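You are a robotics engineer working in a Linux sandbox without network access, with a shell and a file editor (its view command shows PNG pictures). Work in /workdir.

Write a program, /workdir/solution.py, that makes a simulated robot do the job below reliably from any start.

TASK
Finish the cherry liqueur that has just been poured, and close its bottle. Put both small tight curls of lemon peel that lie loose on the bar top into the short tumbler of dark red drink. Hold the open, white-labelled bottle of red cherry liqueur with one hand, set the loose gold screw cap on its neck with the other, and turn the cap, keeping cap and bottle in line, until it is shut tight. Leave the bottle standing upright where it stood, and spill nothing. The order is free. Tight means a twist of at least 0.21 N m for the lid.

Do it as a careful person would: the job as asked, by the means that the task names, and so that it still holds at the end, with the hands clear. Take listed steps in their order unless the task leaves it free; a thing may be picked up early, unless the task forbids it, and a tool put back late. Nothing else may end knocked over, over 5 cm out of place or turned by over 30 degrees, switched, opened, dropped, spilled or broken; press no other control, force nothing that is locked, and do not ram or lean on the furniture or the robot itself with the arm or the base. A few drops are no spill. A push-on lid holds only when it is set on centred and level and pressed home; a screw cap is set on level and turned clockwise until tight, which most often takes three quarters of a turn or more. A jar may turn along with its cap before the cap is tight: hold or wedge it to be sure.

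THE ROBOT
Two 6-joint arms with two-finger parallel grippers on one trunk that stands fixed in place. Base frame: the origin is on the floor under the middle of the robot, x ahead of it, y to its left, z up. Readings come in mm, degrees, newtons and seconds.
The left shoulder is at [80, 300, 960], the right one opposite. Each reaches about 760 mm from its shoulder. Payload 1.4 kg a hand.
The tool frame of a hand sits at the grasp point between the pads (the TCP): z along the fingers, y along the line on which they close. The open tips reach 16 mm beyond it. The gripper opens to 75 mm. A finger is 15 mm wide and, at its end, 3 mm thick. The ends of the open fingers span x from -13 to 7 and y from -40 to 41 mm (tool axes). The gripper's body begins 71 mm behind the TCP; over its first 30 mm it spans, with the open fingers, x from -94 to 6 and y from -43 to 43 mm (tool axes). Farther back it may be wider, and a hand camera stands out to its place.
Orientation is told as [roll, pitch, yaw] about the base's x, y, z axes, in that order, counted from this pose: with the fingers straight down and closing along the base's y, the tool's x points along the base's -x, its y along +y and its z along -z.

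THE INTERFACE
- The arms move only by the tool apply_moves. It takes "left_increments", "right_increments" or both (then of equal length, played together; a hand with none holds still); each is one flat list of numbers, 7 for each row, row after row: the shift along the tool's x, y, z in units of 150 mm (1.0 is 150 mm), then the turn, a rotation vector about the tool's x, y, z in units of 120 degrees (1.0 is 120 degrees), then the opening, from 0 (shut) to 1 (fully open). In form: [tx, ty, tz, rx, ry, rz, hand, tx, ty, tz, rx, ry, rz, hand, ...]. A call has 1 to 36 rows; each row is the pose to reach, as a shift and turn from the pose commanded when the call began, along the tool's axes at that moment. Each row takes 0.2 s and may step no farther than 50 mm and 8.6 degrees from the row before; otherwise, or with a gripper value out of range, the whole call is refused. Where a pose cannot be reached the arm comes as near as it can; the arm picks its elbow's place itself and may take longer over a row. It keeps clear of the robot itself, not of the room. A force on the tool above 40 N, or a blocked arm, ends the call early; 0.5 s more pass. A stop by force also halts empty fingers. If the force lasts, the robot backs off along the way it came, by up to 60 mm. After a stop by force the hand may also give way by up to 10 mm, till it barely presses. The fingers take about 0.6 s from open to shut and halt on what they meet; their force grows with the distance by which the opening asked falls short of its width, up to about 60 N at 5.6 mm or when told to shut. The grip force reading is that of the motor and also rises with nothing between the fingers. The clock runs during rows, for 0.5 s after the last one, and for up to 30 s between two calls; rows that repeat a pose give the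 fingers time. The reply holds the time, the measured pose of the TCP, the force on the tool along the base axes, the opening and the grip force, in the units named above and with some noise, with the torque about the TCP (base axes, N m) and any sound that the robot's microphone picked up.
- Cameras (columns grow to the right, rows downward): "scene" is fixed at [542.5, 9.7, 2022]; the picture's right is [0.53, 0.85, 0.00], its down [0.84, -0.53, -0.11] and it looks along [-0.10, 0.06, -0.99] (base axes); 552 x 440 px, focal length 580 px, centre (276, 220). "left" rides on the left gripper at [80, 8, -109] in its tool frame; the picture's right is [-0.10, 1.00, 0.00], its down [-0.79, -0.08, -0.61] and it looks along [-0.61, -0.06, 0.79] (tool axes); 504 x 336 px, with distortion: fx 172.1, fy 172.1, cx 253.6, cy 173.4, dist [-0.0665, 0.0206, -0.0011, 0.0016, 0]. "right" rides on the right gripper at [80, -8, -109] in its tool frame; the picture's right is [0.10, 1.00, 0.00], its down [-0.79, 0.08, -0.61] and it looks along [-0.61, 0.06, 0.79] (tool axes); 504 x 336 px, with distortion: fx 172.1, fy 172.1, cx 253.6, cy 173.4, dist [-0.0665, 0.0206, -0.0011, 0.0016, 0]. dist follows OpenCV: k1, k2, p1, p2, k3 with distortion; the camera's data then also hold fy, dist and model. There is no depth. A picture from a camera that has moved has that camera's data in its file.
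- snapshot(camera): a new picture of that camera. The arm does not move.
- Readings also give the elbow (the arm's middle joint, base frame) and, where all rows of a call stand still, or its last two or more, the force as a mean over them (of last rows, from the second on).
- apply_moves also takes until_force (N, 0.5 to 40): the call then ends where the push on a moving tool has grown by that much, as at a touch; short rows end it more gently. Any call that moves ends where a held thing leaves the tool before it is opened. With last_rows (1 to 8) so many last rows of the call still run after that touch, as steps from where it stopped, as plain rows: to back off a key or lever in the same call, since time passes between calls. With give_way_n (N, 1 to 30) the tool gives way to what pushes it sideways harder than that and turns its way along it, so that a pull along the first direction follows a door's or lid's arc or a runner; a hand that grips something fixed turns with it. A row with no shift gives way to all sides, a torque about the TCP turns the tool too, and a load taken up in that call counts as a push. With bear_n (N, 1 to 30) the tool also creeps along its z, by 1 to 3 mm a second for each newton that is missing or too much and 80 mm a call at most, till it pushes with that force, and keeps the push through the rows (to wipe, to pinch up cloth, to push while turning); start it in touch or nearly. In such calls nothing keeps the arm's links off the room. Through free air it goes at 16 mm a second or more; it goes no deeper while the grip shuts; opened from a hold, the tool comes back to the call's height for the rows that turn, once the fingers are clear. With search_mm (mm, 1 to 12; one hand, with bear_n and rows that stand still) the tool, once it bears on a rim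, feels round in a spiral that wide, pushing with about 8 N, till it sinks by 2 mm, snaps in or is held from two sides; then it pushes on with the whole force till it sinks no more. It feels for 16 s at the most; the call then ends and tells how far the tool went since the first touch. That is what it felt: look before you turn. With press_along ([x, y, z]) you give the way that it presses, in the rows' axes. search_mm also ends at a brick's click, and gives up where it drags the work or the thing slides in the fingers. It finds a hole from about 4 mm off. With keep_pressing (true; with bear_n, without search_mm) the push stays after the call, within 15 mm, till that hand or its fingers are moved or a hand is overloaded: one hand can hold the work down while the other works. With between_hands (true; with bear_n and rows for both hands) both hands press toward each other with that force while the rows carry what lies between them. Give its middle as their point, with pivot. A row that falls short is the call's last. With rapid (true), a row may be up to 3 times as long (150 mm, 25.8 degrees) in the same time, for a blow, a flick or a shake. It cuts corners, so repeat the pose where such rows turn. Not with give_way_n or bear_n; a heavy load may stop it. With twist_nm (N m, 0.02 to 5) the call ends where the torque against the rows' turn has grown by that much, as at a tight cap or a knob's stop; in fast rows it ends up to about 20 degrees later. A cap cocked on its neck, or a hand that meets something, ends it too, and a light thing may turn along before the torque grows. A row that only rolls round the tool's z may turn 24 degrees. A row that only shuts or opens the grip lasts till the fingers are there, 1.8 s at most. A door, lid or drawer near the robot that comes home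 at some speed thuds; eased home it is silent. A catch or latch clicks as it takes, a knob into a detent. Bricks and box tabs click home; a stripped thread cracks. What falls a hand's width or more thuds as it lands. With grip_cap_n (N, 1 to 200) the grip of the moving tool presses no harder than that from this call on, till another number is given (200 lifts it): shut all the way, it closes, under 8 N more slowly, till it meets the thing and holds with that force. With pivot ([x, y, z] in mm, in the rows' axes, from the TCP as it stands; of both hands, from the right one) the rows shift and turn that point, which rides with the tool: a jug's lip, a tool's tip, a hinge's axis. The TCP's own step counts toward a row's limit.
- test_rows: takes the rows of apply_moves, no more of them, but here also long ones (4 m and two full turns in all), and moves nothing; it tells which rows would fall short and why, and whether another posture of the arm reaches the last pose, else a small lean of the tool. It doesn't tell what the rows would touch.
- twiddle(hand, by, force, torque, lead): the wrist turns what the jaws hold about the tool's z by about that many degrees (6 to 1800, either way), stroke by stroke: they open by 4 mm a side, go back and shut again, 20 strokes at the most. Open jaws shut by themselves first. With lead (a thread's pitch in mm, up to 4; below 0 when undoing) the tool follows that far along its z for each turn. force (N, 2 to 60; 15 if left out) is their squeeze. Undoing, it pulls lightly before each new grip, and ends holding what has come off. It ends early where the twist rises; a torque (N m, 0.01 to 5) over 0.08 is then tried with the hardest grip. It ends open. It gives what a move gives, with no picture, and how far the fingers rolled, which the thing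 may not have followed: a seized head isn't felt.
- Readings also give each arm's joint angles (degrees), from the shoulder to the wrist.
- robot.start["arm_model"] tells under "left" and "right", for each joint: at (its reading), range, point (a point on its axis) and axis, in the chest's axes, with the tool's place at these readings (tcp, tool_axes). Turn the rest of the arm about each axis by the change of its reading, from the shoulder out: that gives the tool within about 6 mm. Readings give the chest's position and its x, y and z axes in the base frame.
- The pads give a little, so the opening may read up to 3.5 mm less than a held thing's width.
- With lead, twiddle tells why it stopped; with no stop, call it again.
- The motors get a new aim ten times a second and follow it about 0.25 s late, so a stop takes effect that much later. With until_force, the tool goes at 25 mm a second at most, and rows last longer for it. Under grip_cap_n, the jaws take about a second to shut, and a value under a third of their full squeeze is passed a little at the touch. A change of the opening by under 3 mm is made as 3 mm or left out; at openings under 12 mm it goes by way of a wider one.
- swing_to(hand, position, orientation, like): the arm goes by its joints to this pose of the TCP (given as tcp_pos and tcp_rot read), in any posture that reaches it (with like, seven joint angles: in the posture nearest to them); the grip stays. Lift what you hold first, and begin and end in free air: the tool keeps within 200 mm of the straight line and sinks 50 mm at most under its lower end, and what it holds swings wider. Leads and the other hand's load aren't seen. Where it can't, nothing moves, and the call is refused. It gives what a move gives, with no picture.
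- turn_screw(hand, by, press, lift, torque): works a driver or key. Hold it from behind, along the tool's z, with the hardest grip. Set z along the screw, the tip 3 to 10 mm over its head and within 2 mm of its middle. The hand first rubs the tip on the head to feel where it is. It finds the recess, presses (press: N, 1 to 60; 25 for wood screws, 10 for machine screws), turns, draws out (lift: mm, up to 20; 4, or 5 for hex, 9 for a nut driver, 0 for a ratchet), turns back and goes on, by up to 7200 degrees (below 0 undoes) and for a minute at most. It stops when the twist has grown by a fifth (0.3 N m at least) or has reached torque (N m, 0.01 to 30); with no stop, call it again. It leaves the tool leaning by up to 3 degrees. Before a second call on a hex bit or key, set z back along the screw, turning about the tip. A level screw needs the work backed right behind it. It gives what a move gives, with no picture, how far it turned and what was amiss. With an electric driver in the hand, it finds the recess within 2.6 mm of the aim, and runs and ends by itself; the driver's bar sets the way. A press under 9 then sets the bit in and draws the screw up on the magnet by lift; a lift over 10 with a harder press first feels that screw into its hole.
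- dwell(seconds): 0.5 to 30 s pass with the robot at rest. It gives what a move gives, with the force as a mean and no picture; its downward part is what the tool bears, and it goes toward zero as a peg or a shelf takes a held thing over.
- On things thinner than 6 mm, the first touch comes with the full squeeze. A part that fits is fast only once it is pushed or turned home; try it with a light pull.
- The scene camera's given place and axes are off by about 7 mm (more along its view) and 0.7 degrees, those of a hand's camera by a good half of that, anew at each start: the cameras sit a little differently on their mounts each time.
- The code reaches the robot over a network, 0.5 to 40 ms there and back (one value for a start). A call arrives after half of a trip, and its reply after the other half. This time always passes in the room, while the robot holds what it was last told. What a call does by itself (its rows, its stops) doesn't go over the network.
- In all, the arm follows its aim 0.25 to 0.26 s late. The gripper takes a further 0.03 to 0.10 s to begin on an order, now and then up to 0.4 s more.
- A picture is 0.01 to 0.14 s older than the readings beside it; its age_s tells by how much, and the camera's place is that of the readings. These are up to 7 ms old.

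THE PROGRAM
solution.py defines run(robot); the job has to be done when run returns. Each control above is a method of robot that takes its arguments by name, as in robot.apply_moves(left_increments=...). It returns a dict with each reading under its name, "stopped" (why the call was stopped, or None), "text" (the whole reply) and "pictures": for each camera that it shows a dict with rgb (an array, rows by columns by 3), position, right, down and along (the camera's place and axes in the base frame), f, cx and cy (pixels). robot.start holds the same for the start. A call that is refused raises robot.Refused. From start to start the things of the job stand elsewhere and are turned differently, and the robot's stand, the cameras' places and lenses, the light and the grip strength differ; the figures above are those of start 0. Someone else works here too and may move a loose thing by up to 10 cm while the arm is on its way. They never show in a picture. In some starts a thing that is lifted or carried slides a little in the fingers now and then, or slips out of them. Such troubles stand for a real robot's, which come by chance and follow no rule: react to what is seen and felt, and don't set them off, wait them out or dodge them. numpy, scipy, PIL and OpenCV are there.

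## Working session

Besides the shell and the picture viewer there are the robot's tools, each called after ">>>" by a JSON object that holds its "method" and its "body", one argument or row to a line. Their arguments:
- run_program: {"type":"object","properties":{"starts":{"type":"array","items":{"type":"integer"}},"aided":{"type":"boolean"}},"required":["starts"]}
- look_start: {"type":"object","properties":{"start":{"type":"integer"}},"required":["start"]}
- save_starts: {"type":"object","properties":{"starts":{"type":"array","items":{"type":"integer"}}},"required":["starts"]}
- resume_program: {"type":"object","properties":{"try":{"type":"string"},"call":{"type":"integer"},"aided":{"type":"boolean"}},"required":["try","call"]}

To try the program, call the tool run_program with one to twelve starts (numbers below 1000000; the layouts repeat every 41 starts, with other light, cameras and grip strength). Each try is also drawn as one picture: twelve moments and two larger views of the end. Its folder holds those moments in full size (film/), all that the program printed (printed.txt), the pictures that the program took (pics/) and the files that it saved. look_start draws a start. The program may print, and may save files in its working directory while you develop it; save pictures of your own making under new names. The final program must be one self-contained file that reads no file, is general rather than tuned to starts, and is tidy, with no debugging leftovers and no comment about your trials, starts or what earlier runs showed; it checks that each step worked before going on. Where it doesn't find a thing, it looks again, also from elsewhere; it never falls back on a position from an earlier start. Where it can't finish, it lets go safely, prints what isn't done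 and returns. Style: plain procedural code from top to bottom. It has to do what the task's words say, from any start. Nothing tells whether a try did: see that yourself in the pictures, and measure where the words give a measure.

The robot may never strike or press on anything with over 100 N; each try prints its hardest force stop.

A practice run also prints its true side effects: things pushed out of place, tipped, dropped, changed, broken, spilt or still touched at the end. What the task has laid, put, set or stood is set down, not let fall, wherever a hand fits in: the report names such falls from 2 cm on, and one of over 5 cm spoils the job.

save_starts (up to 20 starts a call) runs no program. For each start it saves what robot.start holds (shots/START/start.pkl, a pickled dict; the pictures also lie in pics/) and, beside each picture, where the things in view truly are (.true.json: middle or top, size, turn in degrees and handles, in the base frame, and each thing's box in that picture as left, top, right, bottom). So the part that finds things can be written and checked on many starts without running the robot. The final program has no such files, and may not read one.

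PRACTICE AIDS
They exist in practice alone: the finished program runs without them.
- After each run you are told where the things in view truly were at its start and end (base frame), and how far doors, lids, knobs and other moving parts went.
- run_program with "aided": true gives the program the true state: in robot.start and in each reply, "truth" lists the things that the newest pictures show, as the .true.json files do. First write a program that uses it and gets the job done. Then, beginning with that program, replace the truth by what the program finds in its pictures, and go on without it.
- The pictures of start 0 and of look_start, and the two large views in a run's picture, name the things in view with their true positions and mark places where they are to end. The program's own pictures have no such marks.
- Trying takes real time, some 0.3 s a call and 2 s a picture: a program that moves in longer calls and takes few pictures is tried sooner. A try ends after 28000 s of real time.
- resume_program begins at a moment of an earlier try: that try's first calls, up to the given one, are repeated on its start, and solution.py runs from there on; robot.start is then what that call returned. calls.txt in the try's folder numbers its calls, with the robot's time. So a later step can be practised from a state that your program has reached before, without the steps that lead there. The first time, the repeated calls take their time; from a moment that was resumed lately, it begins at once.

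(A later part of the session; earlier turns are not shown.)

View /workdir/pics/m0.png

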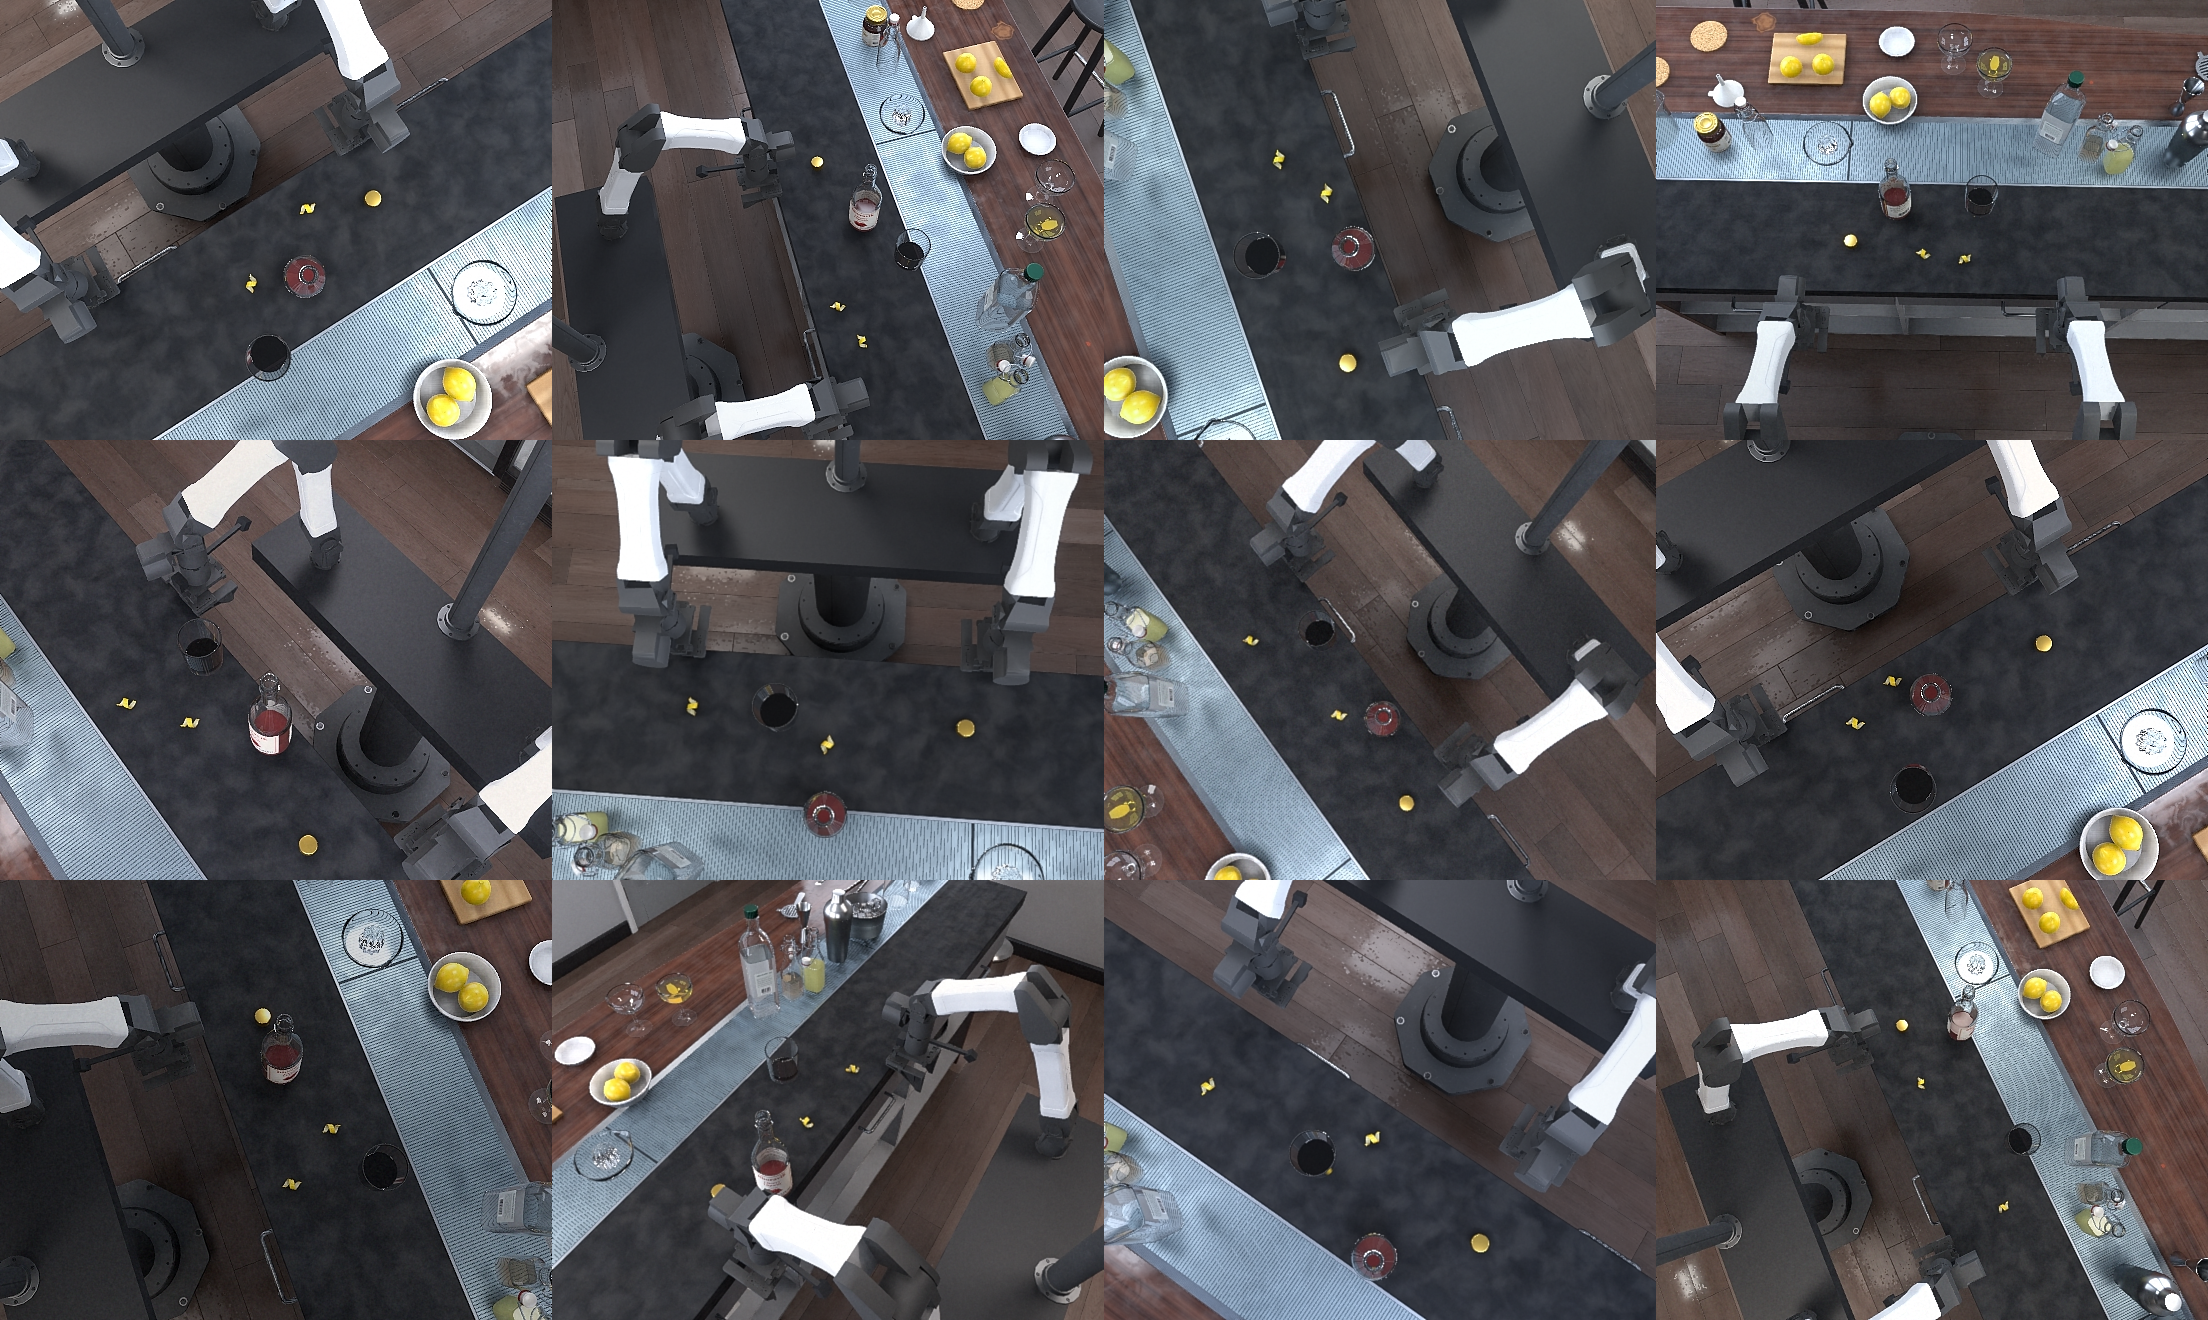

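View /workdir/pics/m12.png

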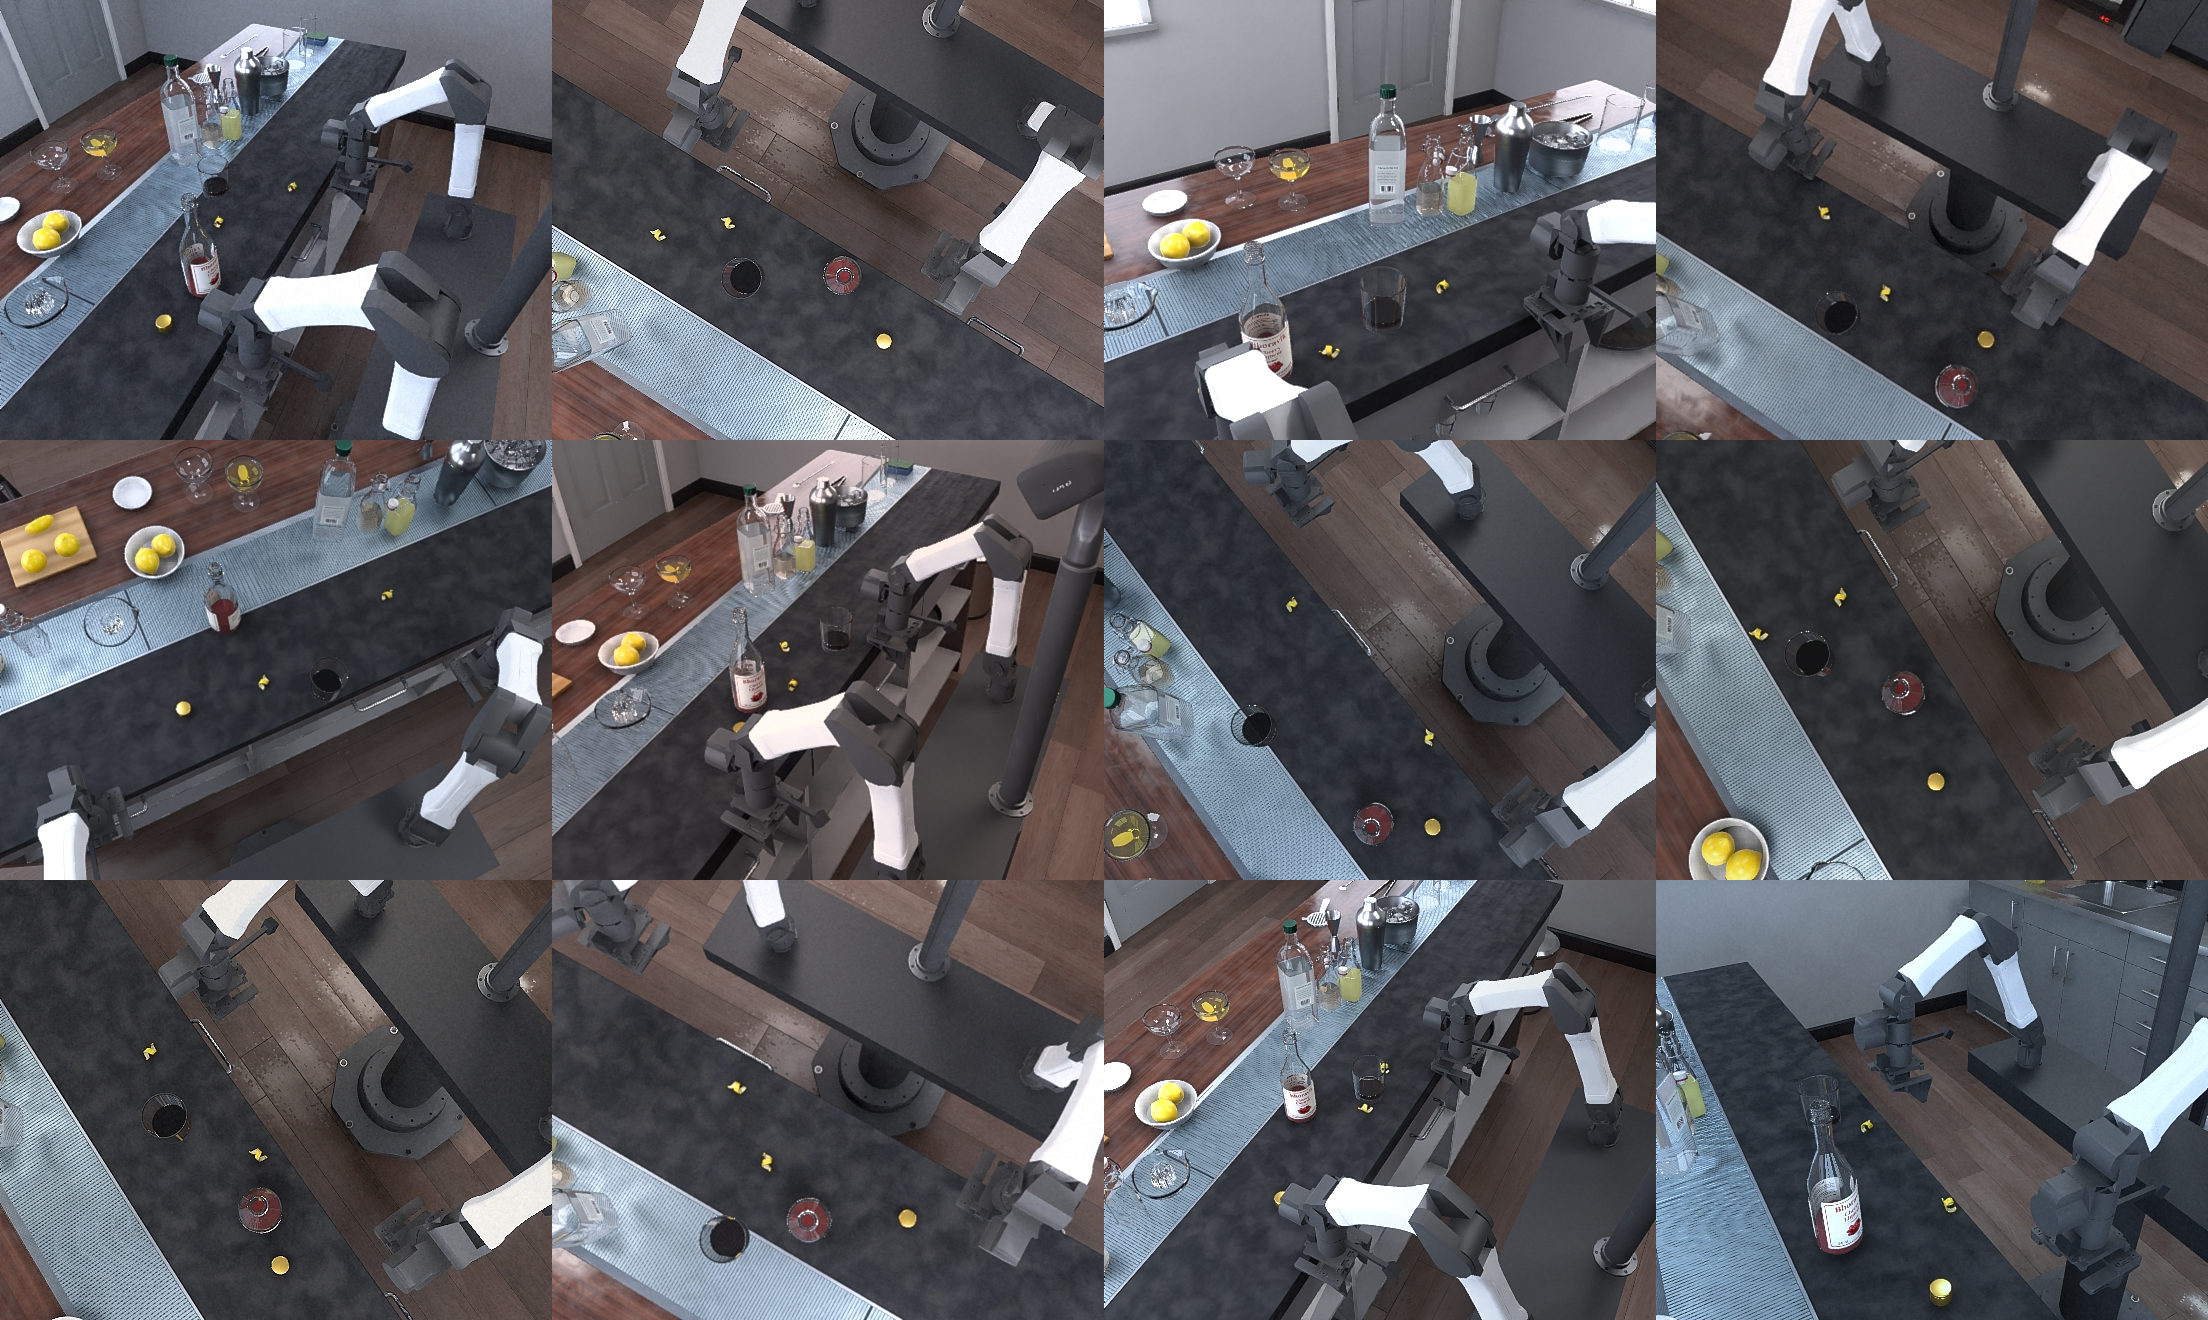

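View /workdir/pics/m24.png

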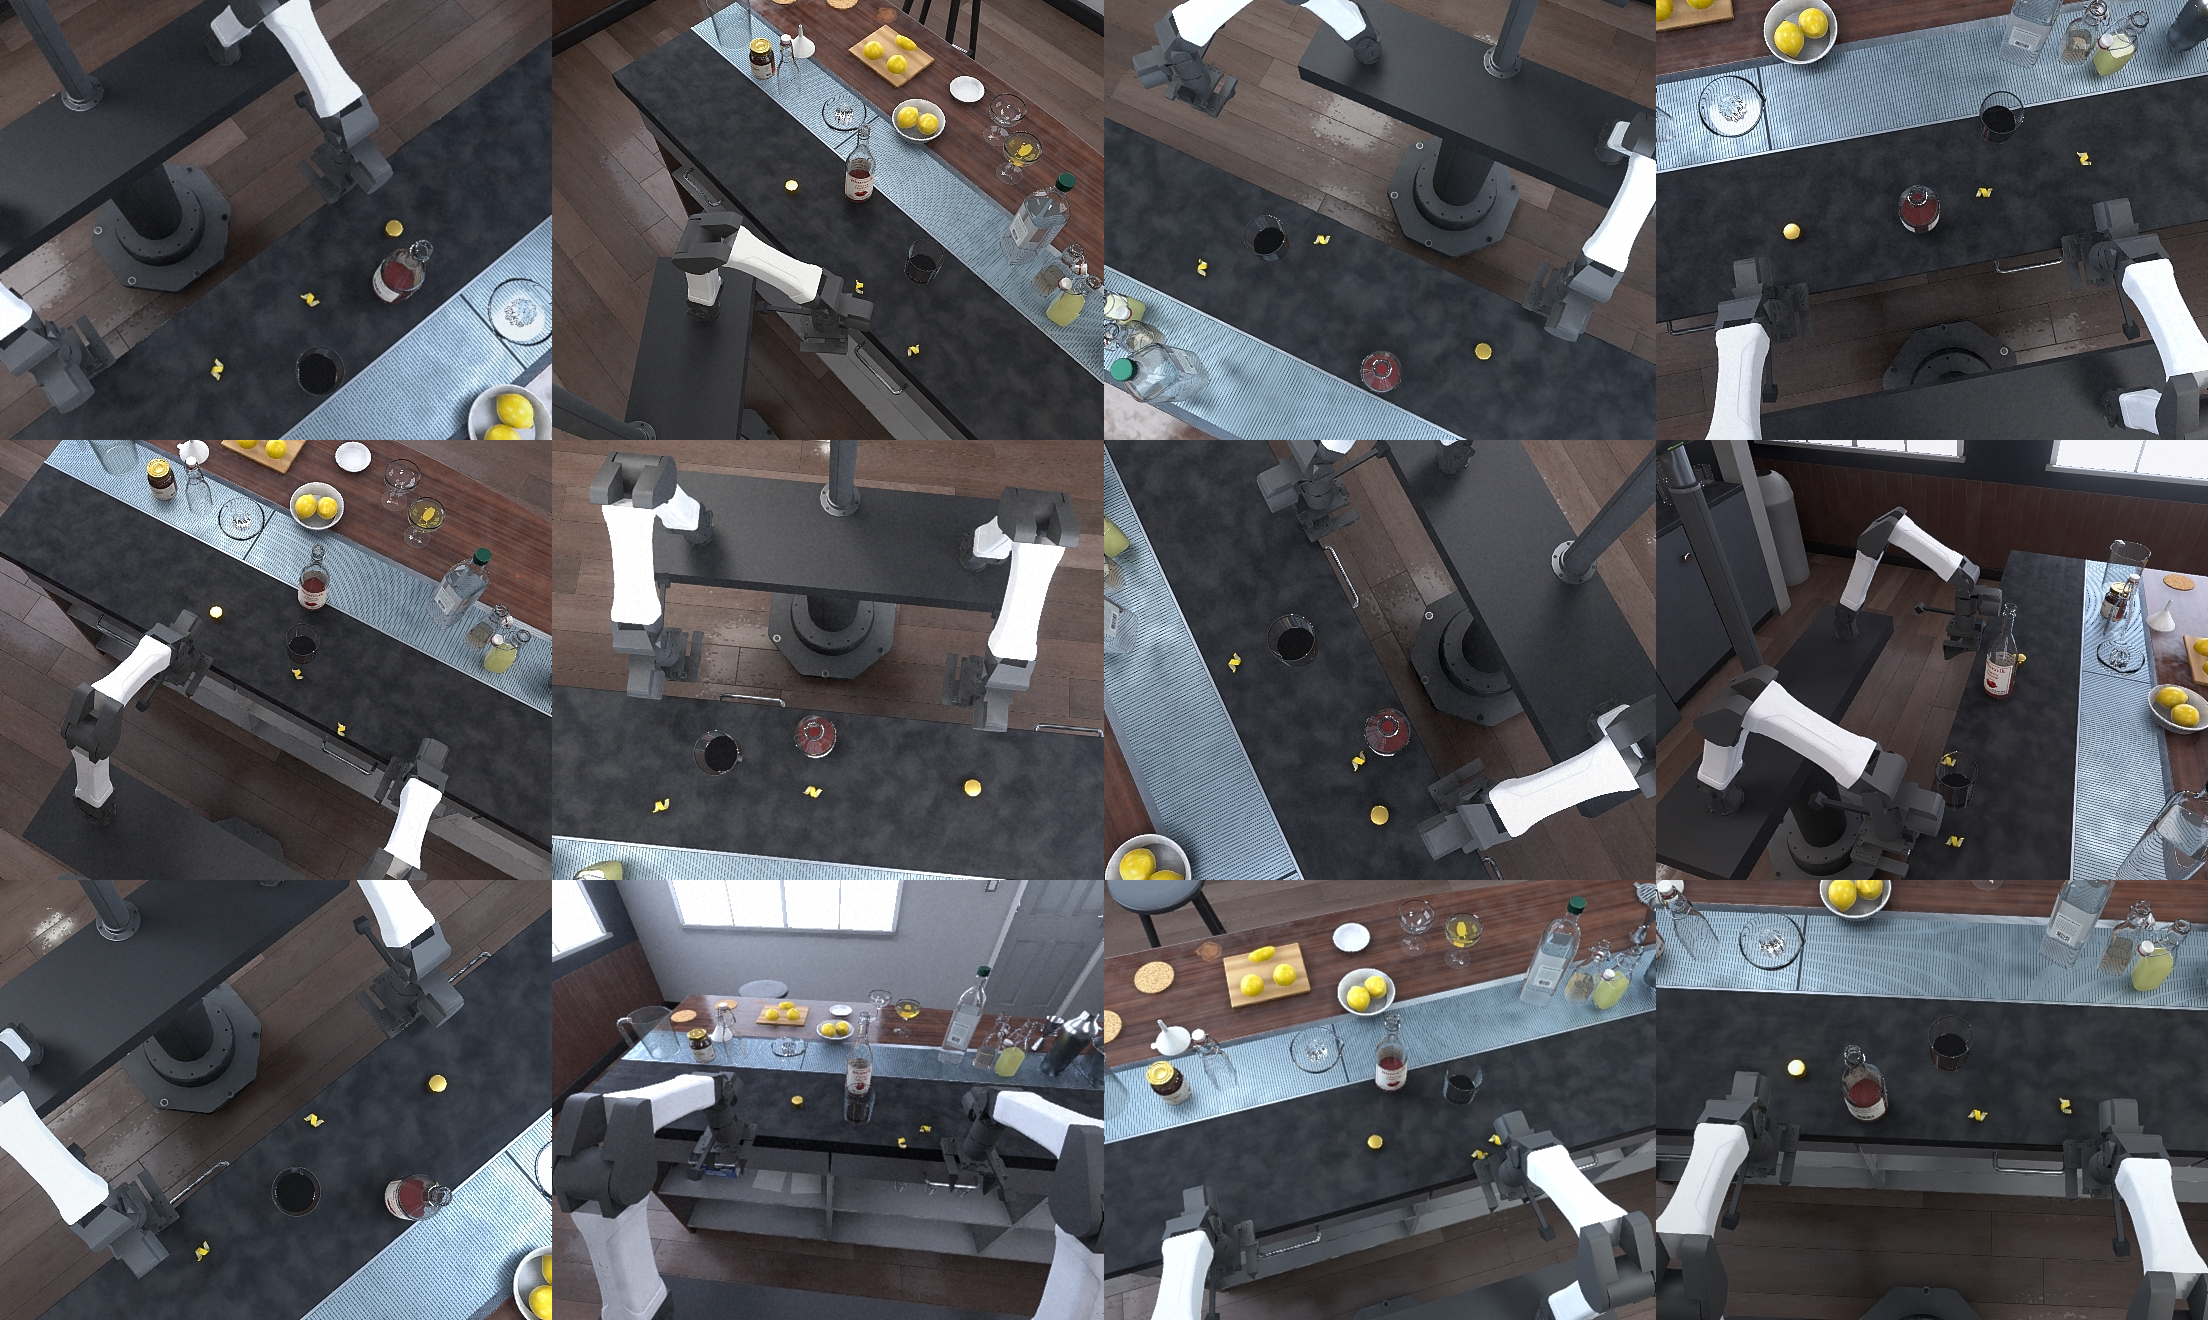

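>>> {"method": "save_starts", "body": {
  "starts": [40,41,42,66,107,148,55,63,72,62]
}}

```text
shots/40: start.pkl, pics/000_scene.true.json, pics/000_right.true.json, pics/000_left.true.json
shots/41: start.pkl, pics/000_scene.true.json, pics/000_right.true.json, pics/000_left.true.json
shots/42: start.pkl, pics/000_scene.true.json, pics/000_right.true.json, pics/000_left.true.json
shots/66: start.pkl, pics/000_scene.true.json, pics/000_right.true.json, pics/000_left.true.json
shots/107: start.pkl, pics/000_scene.true.json, pics/000_right.true.json, pics/000_left.true.json
shots/148: start.pkl, pics/000_scene.true.json, pics/000_right.true.json, pics/000_left.true.json
shots/55: start.pkl, pics/000_scene.true.json, pics/000_right.true.json, pics/000_left.true.json
shots/63: start.pkl, pics/000_scene.true.json, pics/000_right.true.json, pics/000_left.true.json
shots/72: start.pkl, pics/000_scene.true.json, pics/000_right.true.json, pics/000_left.true.json
shots/62: start.pkl, pics/000_scene.true.json, pics/000_right.true.json, pics/000_left.true.json
```

```bash
cd /workdir; cat > summ2.py <<'E'
import json,pickle,numpy as np,sys
for s in sys.argv[1:]:
    t=json.load(open(f'shots/{s}/pics/000_scene.true.json'))['things']
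    d=pickle.load(open(f'shots/{s}/start.pkl','rb'))
    o=[]
    for x in t:
        if 'size' not in x:
            if 'drawer' in x['name']: o.append('drw%s %s'%(x['handles'][0],x['axis']))
            continue
        o.append('%s %s'%(x['name'].replace('lemon twist','T').replace('liqueur bottle','B'),[int(v) for v in x['centre']]))
    print(s,d['left_tcp_pos'],d['left_tcp_rot'],d['right_tcp_pos'],d['right_tcp_rot'],np.round(d['pictures']['scene']['position']),d['pictures']['scene']['f'],d['pictures']['left']['f'],d['pictures']['left']['dist'],'\n    ',' | '.join(sorted(o)))
E
python3 summ2.py 40 0 41 1 42 25 66 107 148 14 55 22 63 21 62 31 72
```

```text
40 [398.0, 300.7, 886.2] [0.0, -0.3, -0.3] [397.7, -300.0, 884.7] [-0.4, -0.3, 0.4] [  12.  531. 1626.] 457.4 172.1 [-0.0665  0.0206 -0.0011  0.0016  0.    ] 
     B [600, 186, 1046] | T [564, -60, 928] | T [594, -211, 928] | drw[505.0, -150.0, 795.0] [-1.0, 0.0, 0.0] | drw[505.0, 540.0, 795.0] [-1.0, 0.0, 0.0] | lid [650, 300, 931] | tumbler [637, -29, 966]
0 [306.6, 301.8, 885.0] [0.1, -0.4, 0.0] [305.3, -300.3, 884.3] [0.3, 0.0, 0.0] [ 542.   10. 2022.] 580.0 172.1 [-0.0665  0.0206 -0.0011  0.0016  0.    ] 
     B [554, 59, 1046] | T [450, 137, 928] | T [514, -29, 928] | drw[355.0, -200.0, 795.0] [-1.0, 0.0, 0.0] | drw[355.0, 490.0, 795.0] [-1.0, 0.0, 0.0] | lemon juice bottle [720, -406, 1014] | lid [500, 250, 931] | tumbler [639, -68, 966]
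41 [307.1, 299.9, 884.8] [-0.3, -0.3, -0.2] [305.3, -300.3, 884.4] [0.3, 0.0, 0.0] [ 609.   72. 2009.] 604.4 172.1 [-0.0665  0.0206 -0.0011  0.0016  0.    ] 
     B [554, 59, 1046] | T [450, 137, 928] | T [514, -29, 928] | drw[355.0, -200.0, 795.0] [-1.0, 0.0, 0.0] | drw[355.0, 490.0, 795.0] [-1.0, 0.0, 0.0] | lemon juice bottle [720, -406, 1014] | lid [500, 250, 931] | tumbler [639, -68, 966]
1 [398.0, 298.7, 884.8] [0.1, -0.2, -0.5] [396.9, -298.2, 884.2] [0.3, 0.1, 0.5] [ 395. -451. 2279.] 604.4 172.1 [-0.0665  0.0206 -0.0011  0.0016  0.    ] 
     B [668, 123, 1046] | T [542, -75, 928] | T [571, -168, 928] | drw[455.0, -150.0, 795.0] [-1.0, 0.0, 0.0] | drw[455.0, 540.0, 795.0] [-1.0, 0.0, 0.0] | lemon juice bottle [820, -356, 1014] | lid [600, 300, 931] | tumbler [740, -7, 966]
42 [398.4, 302.9, 885.4] [0.4, -0.3, 0.0] [396.4, -300.2, 884.3] [-0.3, 0.0, 0.5] [ 109. -478. 1738.] 391.9 172.1 [-0.0665  0.0206 -0.0011  0.0016  0.    ] 
     B [668, 123, 1046] | T [542, -75, 928] | T [571, -168, 928] | drw[455.0, -150.0, 795.0] [-1.0, 0.0, 0.0] | drw[455.0, 540.0, 795.0] [-1.0, 0.0, 0.0] | lemon juice bottle [820, -356, 1014] | lid [600, 300, 931] | tumbler [740, -7, 966]
25 [299.4, 244.0, 884.8] [-0.4, -0.2, 0.0] [397.1, -298.4, 884.1] [0.1, 0.0, 0.5] [ 350. -146. 2109.] 550.4 172.1 [-0.0665  0.0206 -0.0011  0.0016  0.    ] 
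     B [414, 603, 1046] | T [418, 341, 928] | T [535, 197, 928] | drw[463.0, 180.0, 795.0] [-0.71, -0.71, 0.0] | lid [247, 601, 931] | tumbler [559, 385, 966]
66 [300.1, 246.0, 884.7] [0.4, -0.3, 0.0] [397.3, -298.9, 884.1] [0.1, 0.0, 0.5] [ 844. -146. 1989.] 599.3 172.1 [-0.0665  0.0206 -0.0011  0.0016  0.    ] 
     B [414, 603, 1046] | T [418, 341, 928] | T [535, 197, 928] | drw[463.0, 180.0, 795.0] [-0.71, -0.71, 0.0] | lid [247, 601, 931] | tumbler [559, 385, 966]
107 [299.4, 245.8, 884.2] [0.3, -0.2, 0.1] [397.1, -298.8, 884.0] [0.1, 0.0, 0.5] [ 454.    6. 2151.] 567.8 172.1 [-0.0665  0.0206 -0.0011  0.0016  0.    ] 
     B [414, 603, 1046] | T [418, 341, 928] | T [535, 197, 928] | drw[463.0, 180.0, 795.0] [-0.71, -0.71, 0.0] | lid [247, 601, 931] | tumbler [559, 385, 966]
148 [299.7, 246.1, 884.6] [0.4, -0.3, 0.0] [397.1, -298.6, 884.2] [0.1, 0.0, 0.5] [ 526.   43. 2150.] 604.4 172.1 [-0.0665  0.0206 -0.0011  0.0016  0.    ] 
     B [414, 603, 1046] | T [418, 341, 928] | T [535, 197, 928] | drw[463.0, 180.0, 795.0] [-0.71, -0.71, 0.0] | lid [247, 601, 931] | tumbler [559, 385, 966]
14 [397.0, 302.7, 885.9] [0.5, -0.1, 0.0] [398.7, -302.5, 884.5] [-0.3, -0.4, 0.0] [ -52.  406. 1675.] 604.4 172.1 [-0.0665  0.0206 -0.0011  0.0016  0.    ] 
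     B [602, 200, 1046] | T [585, 102, 928] | T [620, -158, 928] | drw[455.0, -150.0, 795.0] [-1.0, 0.0, 0.0] | drw[455.0, 540.0, 795.0] [-1.0, 0.0, 0.0] | lemon juice bottle [820, -356, 1014] | tumbler [607, -17, 966]
55 [397.7, 300.1, 885.7] [-0.4, -0.2, 0.0] [398.7, -302.6, 884.5] [-0.3, -0.4, 0.0] [   9.  554. 2110.] 604.4 172.1 [-0.0665  0.0206 -0.0011  0.0016  0.    ] 
     B [602, 200, 1046] | T [585, 102, 928] | T [620, -158, 928] | drw[455.0, -150.0, 795.0] [-1.0, 0.0, 0.0] | drw[455.0, 540.0, 795.0] [-1.0, 0.0, 0.0] | lemon juice bottle [820, -356, 1014] | lid [600, 300, 931] | tumbler [607, -17, 966]
22 [398.0, 302.7, 885.0] [0.2, -0.2, 0.0] [398.0, -297.5, 884.5] [0.4, -0.2, 0.5] [  91.  748. 2010.] 604.4 172.1 [-0.0665  0.0206 -0.0011  0.0016  0.    ] 
     B [706, 22, 1046] | T [575, -55, 928] | drw[455.0, -200.0, 795.0] [-1.0, 0.0, 0.0] | drw[455.0, 490.0, 795.0] [-1.0, 0.0, 0.0] | lemon juice bottle [820, -406, 1014] | lid [600, 250, 931] | tumbler [593, -107, 966]
63 [397.6, 300.6, 885.8] [0.3, -0.2, -0.4] [398.0, -302.7, 884.7] [-0.4, -0.2, 0.0] [ 121.  518. 1714.] 413.7 172.1 [-0.0665  0.0206 -0.0011  0.0016  0.    ] 
     B [706, 22, 1046] | T [575, -55, 928] | drw[455.0, -200.0, 795.0] [-1.0, 0.0, 0.0] | drw[455.0, 490.0, 795.0] [-1.0, 0.0, 0.0] | lemon juice bottle [820, -406, 1014] | tumbler [593, -107, 966]
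21 [307.6, 300.0, 1033.0] [0.4, -0.6, -0.6] [236.2, -463.1, 1035.0] [-0.6, 0.2, -0.3] [ 520.   67. 2052.] 604.4 172.1 [-0.0665  0.0206 -0.0011  0.0016  0.    ] 
     B [539, 48, 1046] | T [393, -196, 928] | T [487, -75, 928] | drw[305.0, -250.0, 795.0] [-1.0, 0.0, 0.0] | drw[305.0, 440.0, 795.0] [-1.0, 0.0, 0.0] | lemon juice bottle [670, -456, 1014] | lemon reamer [705, 275, 951] | lid [450, 200, 931] | tumbler [638, -63, 966]
62 [307.4, 297.6, 1033.2] [-0.4, -0.6, -0.6] [236.3, -463.0, 1034.8] [-0.6, 0.1, -0.3] [ 717.   71. 2007.] 599.5 172.1 [-0.0665  0.0206 -0.0011  0.0016  0.    ] 
     B [539, 48, 1046] | T [393, -196, 928] | T [487, -75, 928] | drw[305.0, -250.0, 795.0] [-1.0, 0.0, 0.0] | drw[305.0, 440.0, 795.0] [-1.0, 0.0, 0.0] | lemon juice bottle [670, -456, 1014] | lemon reamer [705, 275, 951] | lid [450, 200, 931] | tumbler [638, -63, 966]
31 [393.9, 299.6, 887.3] [0.4, 0.8, -0.6] [397.5, -302.7, 884.7] [-0.3, -0.1, 0.0] [ 606. -638. 1686.] 418.3 172.1 [-0.0665  0.0206 -0.0011  0.0016  0.    ] 
     B [562, 138, 1046] | T [498, -113, 928] | T [554, -276, 928] | drw[455.0, -200.0, 795.0] [-1.0, 0.0, 0.0] | drw[455.0, 490.0, 795.0] [-1.0, 0.0, 0.0] | lemon juice bottle [820, -406, 1014] | lid [600, 250, 931] | tumbler [530, -182, 966]
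72 [396.6, 303.4, 887.6] [0.4, 0.1, 0.0] [397.6, -297.5, 884.3] [0.3, -0.1, 0.5] [ 375. -445. 2262.] 604.4 172.1 [-0.0665  0.0206 -0.0011  0.0016  0.    ] 
     B [562, 138, 1046] | T [498, -113, 928] | T [554, -276, 928] | drw[455.0, -200.0, 795.0] [-1.0, 0.0, 0.0] | drw[455.0, 490.0, 795.0] [-1.0, 0.0, 0.0] | tumbler [530, -182, 966]
```

```bash
mkdir -p /workdir/dev && cd /workdir/dev && cat > kin.py <<'E'
import numpy as np
from scipy.spatial.transform import Rotation as Rot
SIDE={'left':1.0,'right':-1.0}
DOWN=np.diag([-1.0,1.0,-1.0])
LO=np.array([-148,-88,2,-88,2,-118.]);HI=np.array([173,118,175,88,178,118.])
def rz(a):
    c,s=np.cos(np.radians(a)),np.sin(np.radians(a));return np.array([[c,-s,0],[s,c,0],[0,0,1.]])
def ry(a):
    c,s=np.cos(np.radians(a)),np.sin(np.radians(a));return np.array([[c,0,s],[0,1.,0],[-s,0,c]])
def rx(a):
    c,s=np.cos(np.radians(a)),np.sin(np.radians(a));return np.array([[1.,0,0],[0,c,-s],[0,s,c]])
def from_rpy(r): return rz(r[2])@ry(r[1])@rx(r[0])@DOWN
def to_rpy(R): return Rot.from_matrix(R@DOWN).as_euler('xyz',degrees=True)
def aim(yaw,pitch,roll=0): return rz(yaw)@ry(-pitch)@DOWN@rz(roll)
def fk(hand,q,full=False):
    s=SIDE[hand];A=rz(-s*q[0]);B=np.array([60,300*s,960.])
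    S=B+A@[20,0,0];E=S+A@ry(q[1])@[0,0,264.]
    F=E+A@ry(q[1]+q[2])@[-60,0,245.]
    P=A@ry(q[1]+q[2]+q[3]);W=F+P@[0,0,74.]
    R=P@rx(-s*(q[4]-90))@rz(-s*q[5]);p=W+R@[44,0,166.25]
    return (p,R,S,E,F,W) if full else (p,R)
def ik(hand,p,R):
    s=SIDE[hand];W=np.asarray(p)-R@[44,0,166.25]-[60,300*s,960.]
    az=np.degrees(np.arctan2(W[1],W[0]));A=rz(az);L=A.T@R;z=L[:,2]
    b=-np.degrees(np.arcsin(np.clip(z[1],-1,1)));ph=np.degrees(np.arctan2(z[0],z[2]))
    if ph<-60: ph+=360
    M=(ry(ph)@rx(b)).T@L;roll=np.degrees(np.arctan2(M[1,0],M[0,0]))
    r=np.hypot(W[0],W[1])-20-74*np.sin(np.radians(ph));h=W[2]-74*np.cos(np.radians(ph))
    d=np.hypot(r,h);l2=np.hypot(245,60);c=(d*d-264**2-l2**2)/(2*264*l2)
    if abs(c)>1: return None
    e=np.arccos(c);q2=np.degrees(np.arctan2(r,h)-np.arctan2(l2*np.sin(e),264+l2*c));q3=np.degrees(e)+13.76
    return np.array([-s*az,q2,q3,ph-q2-q3,90-s*b,-s*roll])
def ok(hand,p,R,m=0):
    q=ik(hand,p,R)
    return q is not None and (q>=LO+m).all() and (q<=HI-m).all()
E
cat > t1.py <<'E'
from kin import *
import pickle,json
for s in (0,21,25,16):
  d=pickle.load(open(f'../shots/{s}/start.pkl','rb'))
  for h in SIDE:
    q=np.delete(d[h+'_joint angles'],2);p,R=fk(h,q)
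    print(s,h,q,p.round(1),d[h+'_tcp_pos'],to_rpy(R).round(1),d[h+'_tcp_rot'],ik(h,p,R).round(1))
# check against product of exponentials
m=d['arm_model']
for h in SIDE:
    q=np.array([20,30,80,20,60,40.]);q7=np.insert(q,2,0);p=np.array(m[h]['tcp']);R=np.array(m[h]['tool_axes']).T
    for i in range(6,-1,-1):
        G=Rot.from_rotvec(np.radians(q7[i]-m[h]['at'][i])*np.array(m[h]['axis'][i])).as_matrix();c=np.array(m[h]['point'][i]);p=G@(p-c)+c;R=G@R
    print((p+[0,0,960]).round(1),to_rpy(R).round(1),fk(h,q)[0].round(1),to_rpy(fk(h,q)[1]).round(1),ik(h,*fk(h,q)))
def minpitch(h,p):
    yaw=np.degrees(np.arctan2(p[1]-300*SIDE[h],p[0]-60))
    for t in range(0,100,2):
        if ok(h,p,aim(yaw,t)): return t
    return 99
for s in range(41):
    T={}
    for c in ('scene','left','right'):
        for x in json.load(open(f'../shots/{s}/pics/000_{c}.true.json'))['things']:
            if x['name'] in('lemon twist','tumbler','lid','liqueur bottle'): T[(x['name'],tuple(x['centre']))]=1
    o=[]
    for n,c in sorted(T):
        z={'lemon twist':928,'tumbler':990,'lid':933,'liqueur bottle':1165}[n];p=np.array([c[0],c[1],z])
        o.append('%s %2d/%2d'%(n[:5],minpitch('left',p),minpitch('right',p)))
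    print(s,' | '.join(o))
E
python3 t1.py
```

```text
0 left [ -0.3   7.8 118.3  53.5  90.1  -0.3] [306.8 301.8 885.1] [306.6, 301.8, 885.0] [ 0.1 -0.4 -0. ] [0.1, -0.4, 0.0] [ -0.3   7.8 118.3  53.5  90.1  -0.3]
0 right [ -0.3   8.  118.4  53.7  89.7  -0.2] [ 305.1 -300.6  884.2] [305.3, -300.3, 884.3] [ 0.3  0.1 -0.1] [0.3, 0.0, 0.0] [ -0.3   8.  118.4  53.7  89.7  -0.2]
21 left [ 0.3  4.8 87.4 87.3 90.4 -0.3] [ 307.3  300.1 1033. ] [307.6, 300.0, 1033.0] [ 0.4 -0.5 -0.6] [0.4, -0.6, -0.6] [ 0.3  4.8 87.4 87.3 90.4 -0.3]
21 right [-36.2   1.4  90.8  87.7  90.6 -36. ] [ 236.1 -463.1 1034.4] [236.2, -463.1, 1035.0] [-0.5  0.3 -0.2] [-0.6, 0.2, -0.3] [-36.2   1.4  90.8  87.7  90.6 -36. ]
25 left [ 11.    7.6 118.7  53.5  89.6  11. ] [299.2 243.8 884.7] [299.4, 244.0, 884.8] [-0.4 -0.1 -0. ] [-0.4, -0.2, 0.0] [ 11.    7.6 118.7  53.5  89.6  11. ]
25 right [ 0.2 26.8 93.3 59.8 89.9 -0.3] [ 397.5 -298.8  884.4] [397.1, -298.4, 884.1] [ 0.1 -0.1  0.5] [0.1, 0.0, 0.5] [ 0.2 26.8 93.3 59.8 89.9 -0.3]
16 left [  0.2   7.8 118.2  53.6  89.7  -0.3] [307.  298.5 885.5] [307.0, 298.3, 885.5] [-0.3 -0.4 -0.5] [-0.3, -0.4, -0.5] [  0.2   7.8 118.2  53.6  89.7  -0.3]
16 right [-52.5  26.2  93.7  59.6  90.5 -52.4] [ 246.8 -603.   886.6] [246.5, -603.5, 886.4] [-0.7  0.1 -0.1] [-0.8, 0.1, -0.1] [-52.5  26.2  93.7  59.6  90.5 -52.4]
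[ 528.    15.1 1004.4] [-53.  -22.4  17. ] [ 528.    15.1 1004.4] [-53.  -22.3  17. ] [20.         30.         79.99921489 20.00078511 60.         40.        ]
[ 527.9  -15.  1004.3] [ 53.  -22.3 -17. ] [ 528.   -15.1 1004.4] [ 53.  -22.3 -17. ] [20.         30.         79.99921489 20.00078511 60.         40.        ]
0 lemon  0/32 | lemon 28/20 | lid  2/60 | lique 58/68 | tumbl 60/46
1 lemon 38/20 | lemon 58/20 | lid 24/99 | lique 72/99 | tumbl 78/76
2 lemon 28/28 | lemon 50/30 | lid 24/99 | lique 48/70 | tumbl 54/70
3 lemon 52/34 | lemon 42/48 | lid 36/88 | lique 92/99 | tumbl 99/70
4 lemon 46/12 | lemon 84/22 | lid  6/42 | lique 50/42 | tumbl 52/ 2
5 lemon 60/ 2 | lemon 30/30 | lid  2/60 | lique 80/82 | tumbl 38/16
6 lemon 34/48 | lemon 99/38 | lid 24/99 | lique 50/72 | tumbl 46/22
7 lemon 28/20 | lemon 46/18 | lid 24/86 | lique 64/68 | tumbl 80/58
8 lemon 22/18 | lemon 34/44 | lid 12/90 | lique 50/88 | tumbl 60/50
9 lemon 58/16 | lemon 30/32 | lid 24/86 | lique 46/76 | tumbl 76/56
10 lemon 36/44 | lemon 99/42 | lid 34/99 | lique 96/99 | tumbl 66/62
11 lemon 24/54 | lemon 99/32 | lid 24/99 | lique 84/99 | tumbl 99/68
12 lemon 50/ 2 | lemon 40/40 | lid 12/90 | lique 48/80 | tumbl 74/52
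13 lemon 64/28 | lemon 99/46 | lid 34/99 | lique 58/76 | tumbl 70/58
14 lemon 28/50 | lemon 66/30 | lique 58/99 | tumbl 48/46
15 lemon 38/ 0 | lemon 22/28 | lid  2/60 | lique 58/99 | tumbl 48/46
16 lemon 38/ 4 | lemon 99/22 | lid 16/28 | lique 98/72 | tumbl 56/ 0
17 lemon 22/14 | lemon 54/22 | lid  6/42 | lique 54/66 | tumbl 52/ 6
18 lemon 12/28 | lemon 99/10 | lid 26/70 | lique 74/99 | tumbl 99/66
19 lemon 72/30 | lemon 99/70 | lid 36/88 | lique 68/74 | tumbl 98/62
20 lemon 32/36 | lemon 99/28 | lid 36/88 | lique 66/86 | tumbl 76/50
21 lemon 36/ 0 | lemon 28/10 | lid  0/44 | lique 56/64 | tumbl 60/46
22 lemon 42/30 | lid 24/86 | lique 88/94 | tumbl 58/34
23 lemon 20/44 | lemon 58/22 | lid 34/99 | lique 90/99 | tumbl 99/40
24 lemon 54/30 | lemon 32/52 | lid 24/99 | lique 70/99 | tumbl 68/74
25 lemon  0/70 | lemon 10/56 | lid  0/99 | lique 44/99 | tumbl 22/99
26 lemon 52/10 | lemon 99/42 | lid 26/70 | lique 90/99 | tumbl 90/26
27 lemon 38/10 | lemon 99/10 | lid  2/60 | lique 52/54 | tumbl 76/40
28 lemon 34/ 8 | lemon 28/38 | lid 24/99 | lique 94/99 | tumbl 42/56
29 lemon 36/36 | lemon 99/30 | lid 12/90 | lique 52/52 | tumbl 56/18
30 lemon  4/42 | lemon 54/32 | lid  2/60 | lique 36/60 | tumbl 36/20
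31 lemon 36/ 8 | lemon 80/12 | lid 24/86 | lique 54/78 | tumbl 58/18
32 lemon 18/28 | lemon 76/16 | lid 24/86 | lique 86/99 | tumbl 50/38
33 lemon 38/ 6 | lemon 58/10 | lid 28/60 | lique 88/82 | tumbl 42/38
34 lemon 50/ 0 | lemon 64/ 0 | lid 28/16 | lique 96/68 | tumbl 88/24
35 lemon 36/18 | lemon 70/12 | lid 24/86 | lique 52/72 | tumbl 56/52
36 lemon 44/ 8 | lemon 22/32 | lid 24/99 | lique 86/99 | tumbl 64/60
37 lemon 62/ 8 | lemon 26/36 | lid 24/86 | lique 52/82 | tumbl 64/48
38 lemon 22/26 | lemon 99/42 | lid 24/86 | lique 58/82 | tumbl 58/56
39 lemon 14/ 4 | lemon 32/ 0 | lid  6/42 | lique 60/54 | tumbl 80/50
40 lemon 40/26 | lemon 72/22 | lid 34/99 | lique 58/96 | tumbl 56/50
```

```bash
cd /workdir/dev && cat > mot.py <<'E'
import pickle
class S: pass
st=S()
def init(robot):
    st.robot=robot; st.r=robot.start; st.n=0
    st.cmd={h:pose(h) for h in SIDE}
    st.open={h:min(1.0,st.r[h+'_gripper_width']/75) for h in SIDE}
def pose(h): return np.array(st.r[h+'_tcp_pos']),from_rpy(st.r[h+'_tcp_rot'])
def rotvec(R): return Rot.from_matrix(R).as_rotvec(degrees=True)
def rotm(v): return Rot.from_rotvec(v,degrees=True).as_matrix()
def show(h,tag=''):
    p,R=pose(h);c,C=st.cmd[h]
    print(f"{tag} t={st.r['clock']} {h} p={p} rpy={st.r[h+'_tcp_rot']} err={(p-c).round(1)} {rotvec(R@C.T).round(1)} F={st.r[h+'_force']} M={st.r[h+'_moment']} w={st.r[h+'_gripper_width']} g={st.r[h+'_gripper_force']} q={np.delete(st.r[h+'_joint angles'],2)} stop={st.r['stopped']}")
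def line(h,p,R,step=35,astep=7,n=None):
    c,C=st.cmd[h];v=rotvec(C.T@R)
    if n is None: n=max(1,int(np.ceil(max(np.linalg.norm(p-c)/step,np.linalg.norm(v)/astep))))
    return [(c+(p-c)*k/n,C@rotm(v*k/n)) for k in range(1,n+1)]
def play(h,path,opening=None,**kw):
    if opening is not None: st.open[h]=opening
    for i in range(0,len(path),36):
        c,C=st.cmd[h];rows=[]
        for p,R in path[i:i+36]: rows+=[*(C.T@(p-c)/150),*(rotvec(C.T@R)/120),st.open[h]]
        st.r=st.robot.apply_moves(**{h+'_increments':[float(x) for x in rows]},**kw)
        st.cmd[h]=path[i:i+36][-1]
        if st.r['stopped']:
            print('STOP',st.r['stopped']); st.cmd[h]=pose(h); return False
    return True
def go(h,p,R=None,opening=None,step=35,astep=7,**kw):
    return play(h,line(h,np.array(p,float),st.cmd[h][1] if R is None else R,step,astep),opening,**kw)
def grip(h,o,**kw): return play(h,[st.cmd[h]],o,**kw)
def snap(c,tag=None):
    r=st.robot.snapshot(camera=c);st.n+=1
    pickle.dump(r,open(f'snap_{st.n:03d}_{c}_{tag}.pkl','wb'))
    return r
def truth(name,r=None):
    t=(r or st.robot.start)['truth']
    t=t['things'] if isinstance(t,dict) else t
    return [x for x in t if x['name']==name]
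E
cat > e1.py <<'E'
def run(robot):
    init(robot)
    print(robot.start['truth'])
    for h in SIDE:
        go(h,[300,300*SIDE[h],1020]);show(h)
    print(st.r['text']); print(st.r.keys(), st.r['pictures'].keys())
    go('left',[380,200,1100],aim(-35,50));show('left');snap('left')
    go('right',[380,-120,1100],aim(30,50));show('right');snap('right')
    snap('scene')
    go('right',[450,-25,1150],aim(36,80));show('right');snap('right')
    go('right',[490,12,1190],aim(36,70));show('right');snap('right')
    go('right',[380,-120,1100],aim(30,50));show('right')
    go('left',[430,260,1020],aim(-7,20));show('left');snap('left')
    go('left',[480,252,970],aim(-7,20));show('left');r=snap('left')
    print(r['text'],r['truth'])
    go('left',[330,100,1100],aim(-30,60));show('left');snap('left')
    go('right',[300,-120,1100],aim(90,50));show('right');snap('right')
    go('left',[330,100,1100],aim(0,90));show('left');snap('right')
    snap('scene')
E
cat > mk.sh <<'E'
#!/bin/bash
cd /workdir/dev; cat kin.py mot.py "$@" > ../solution.py
E
chmod +x mk.sh; ./mk.sh e1.py
```

```text
(no output)
```

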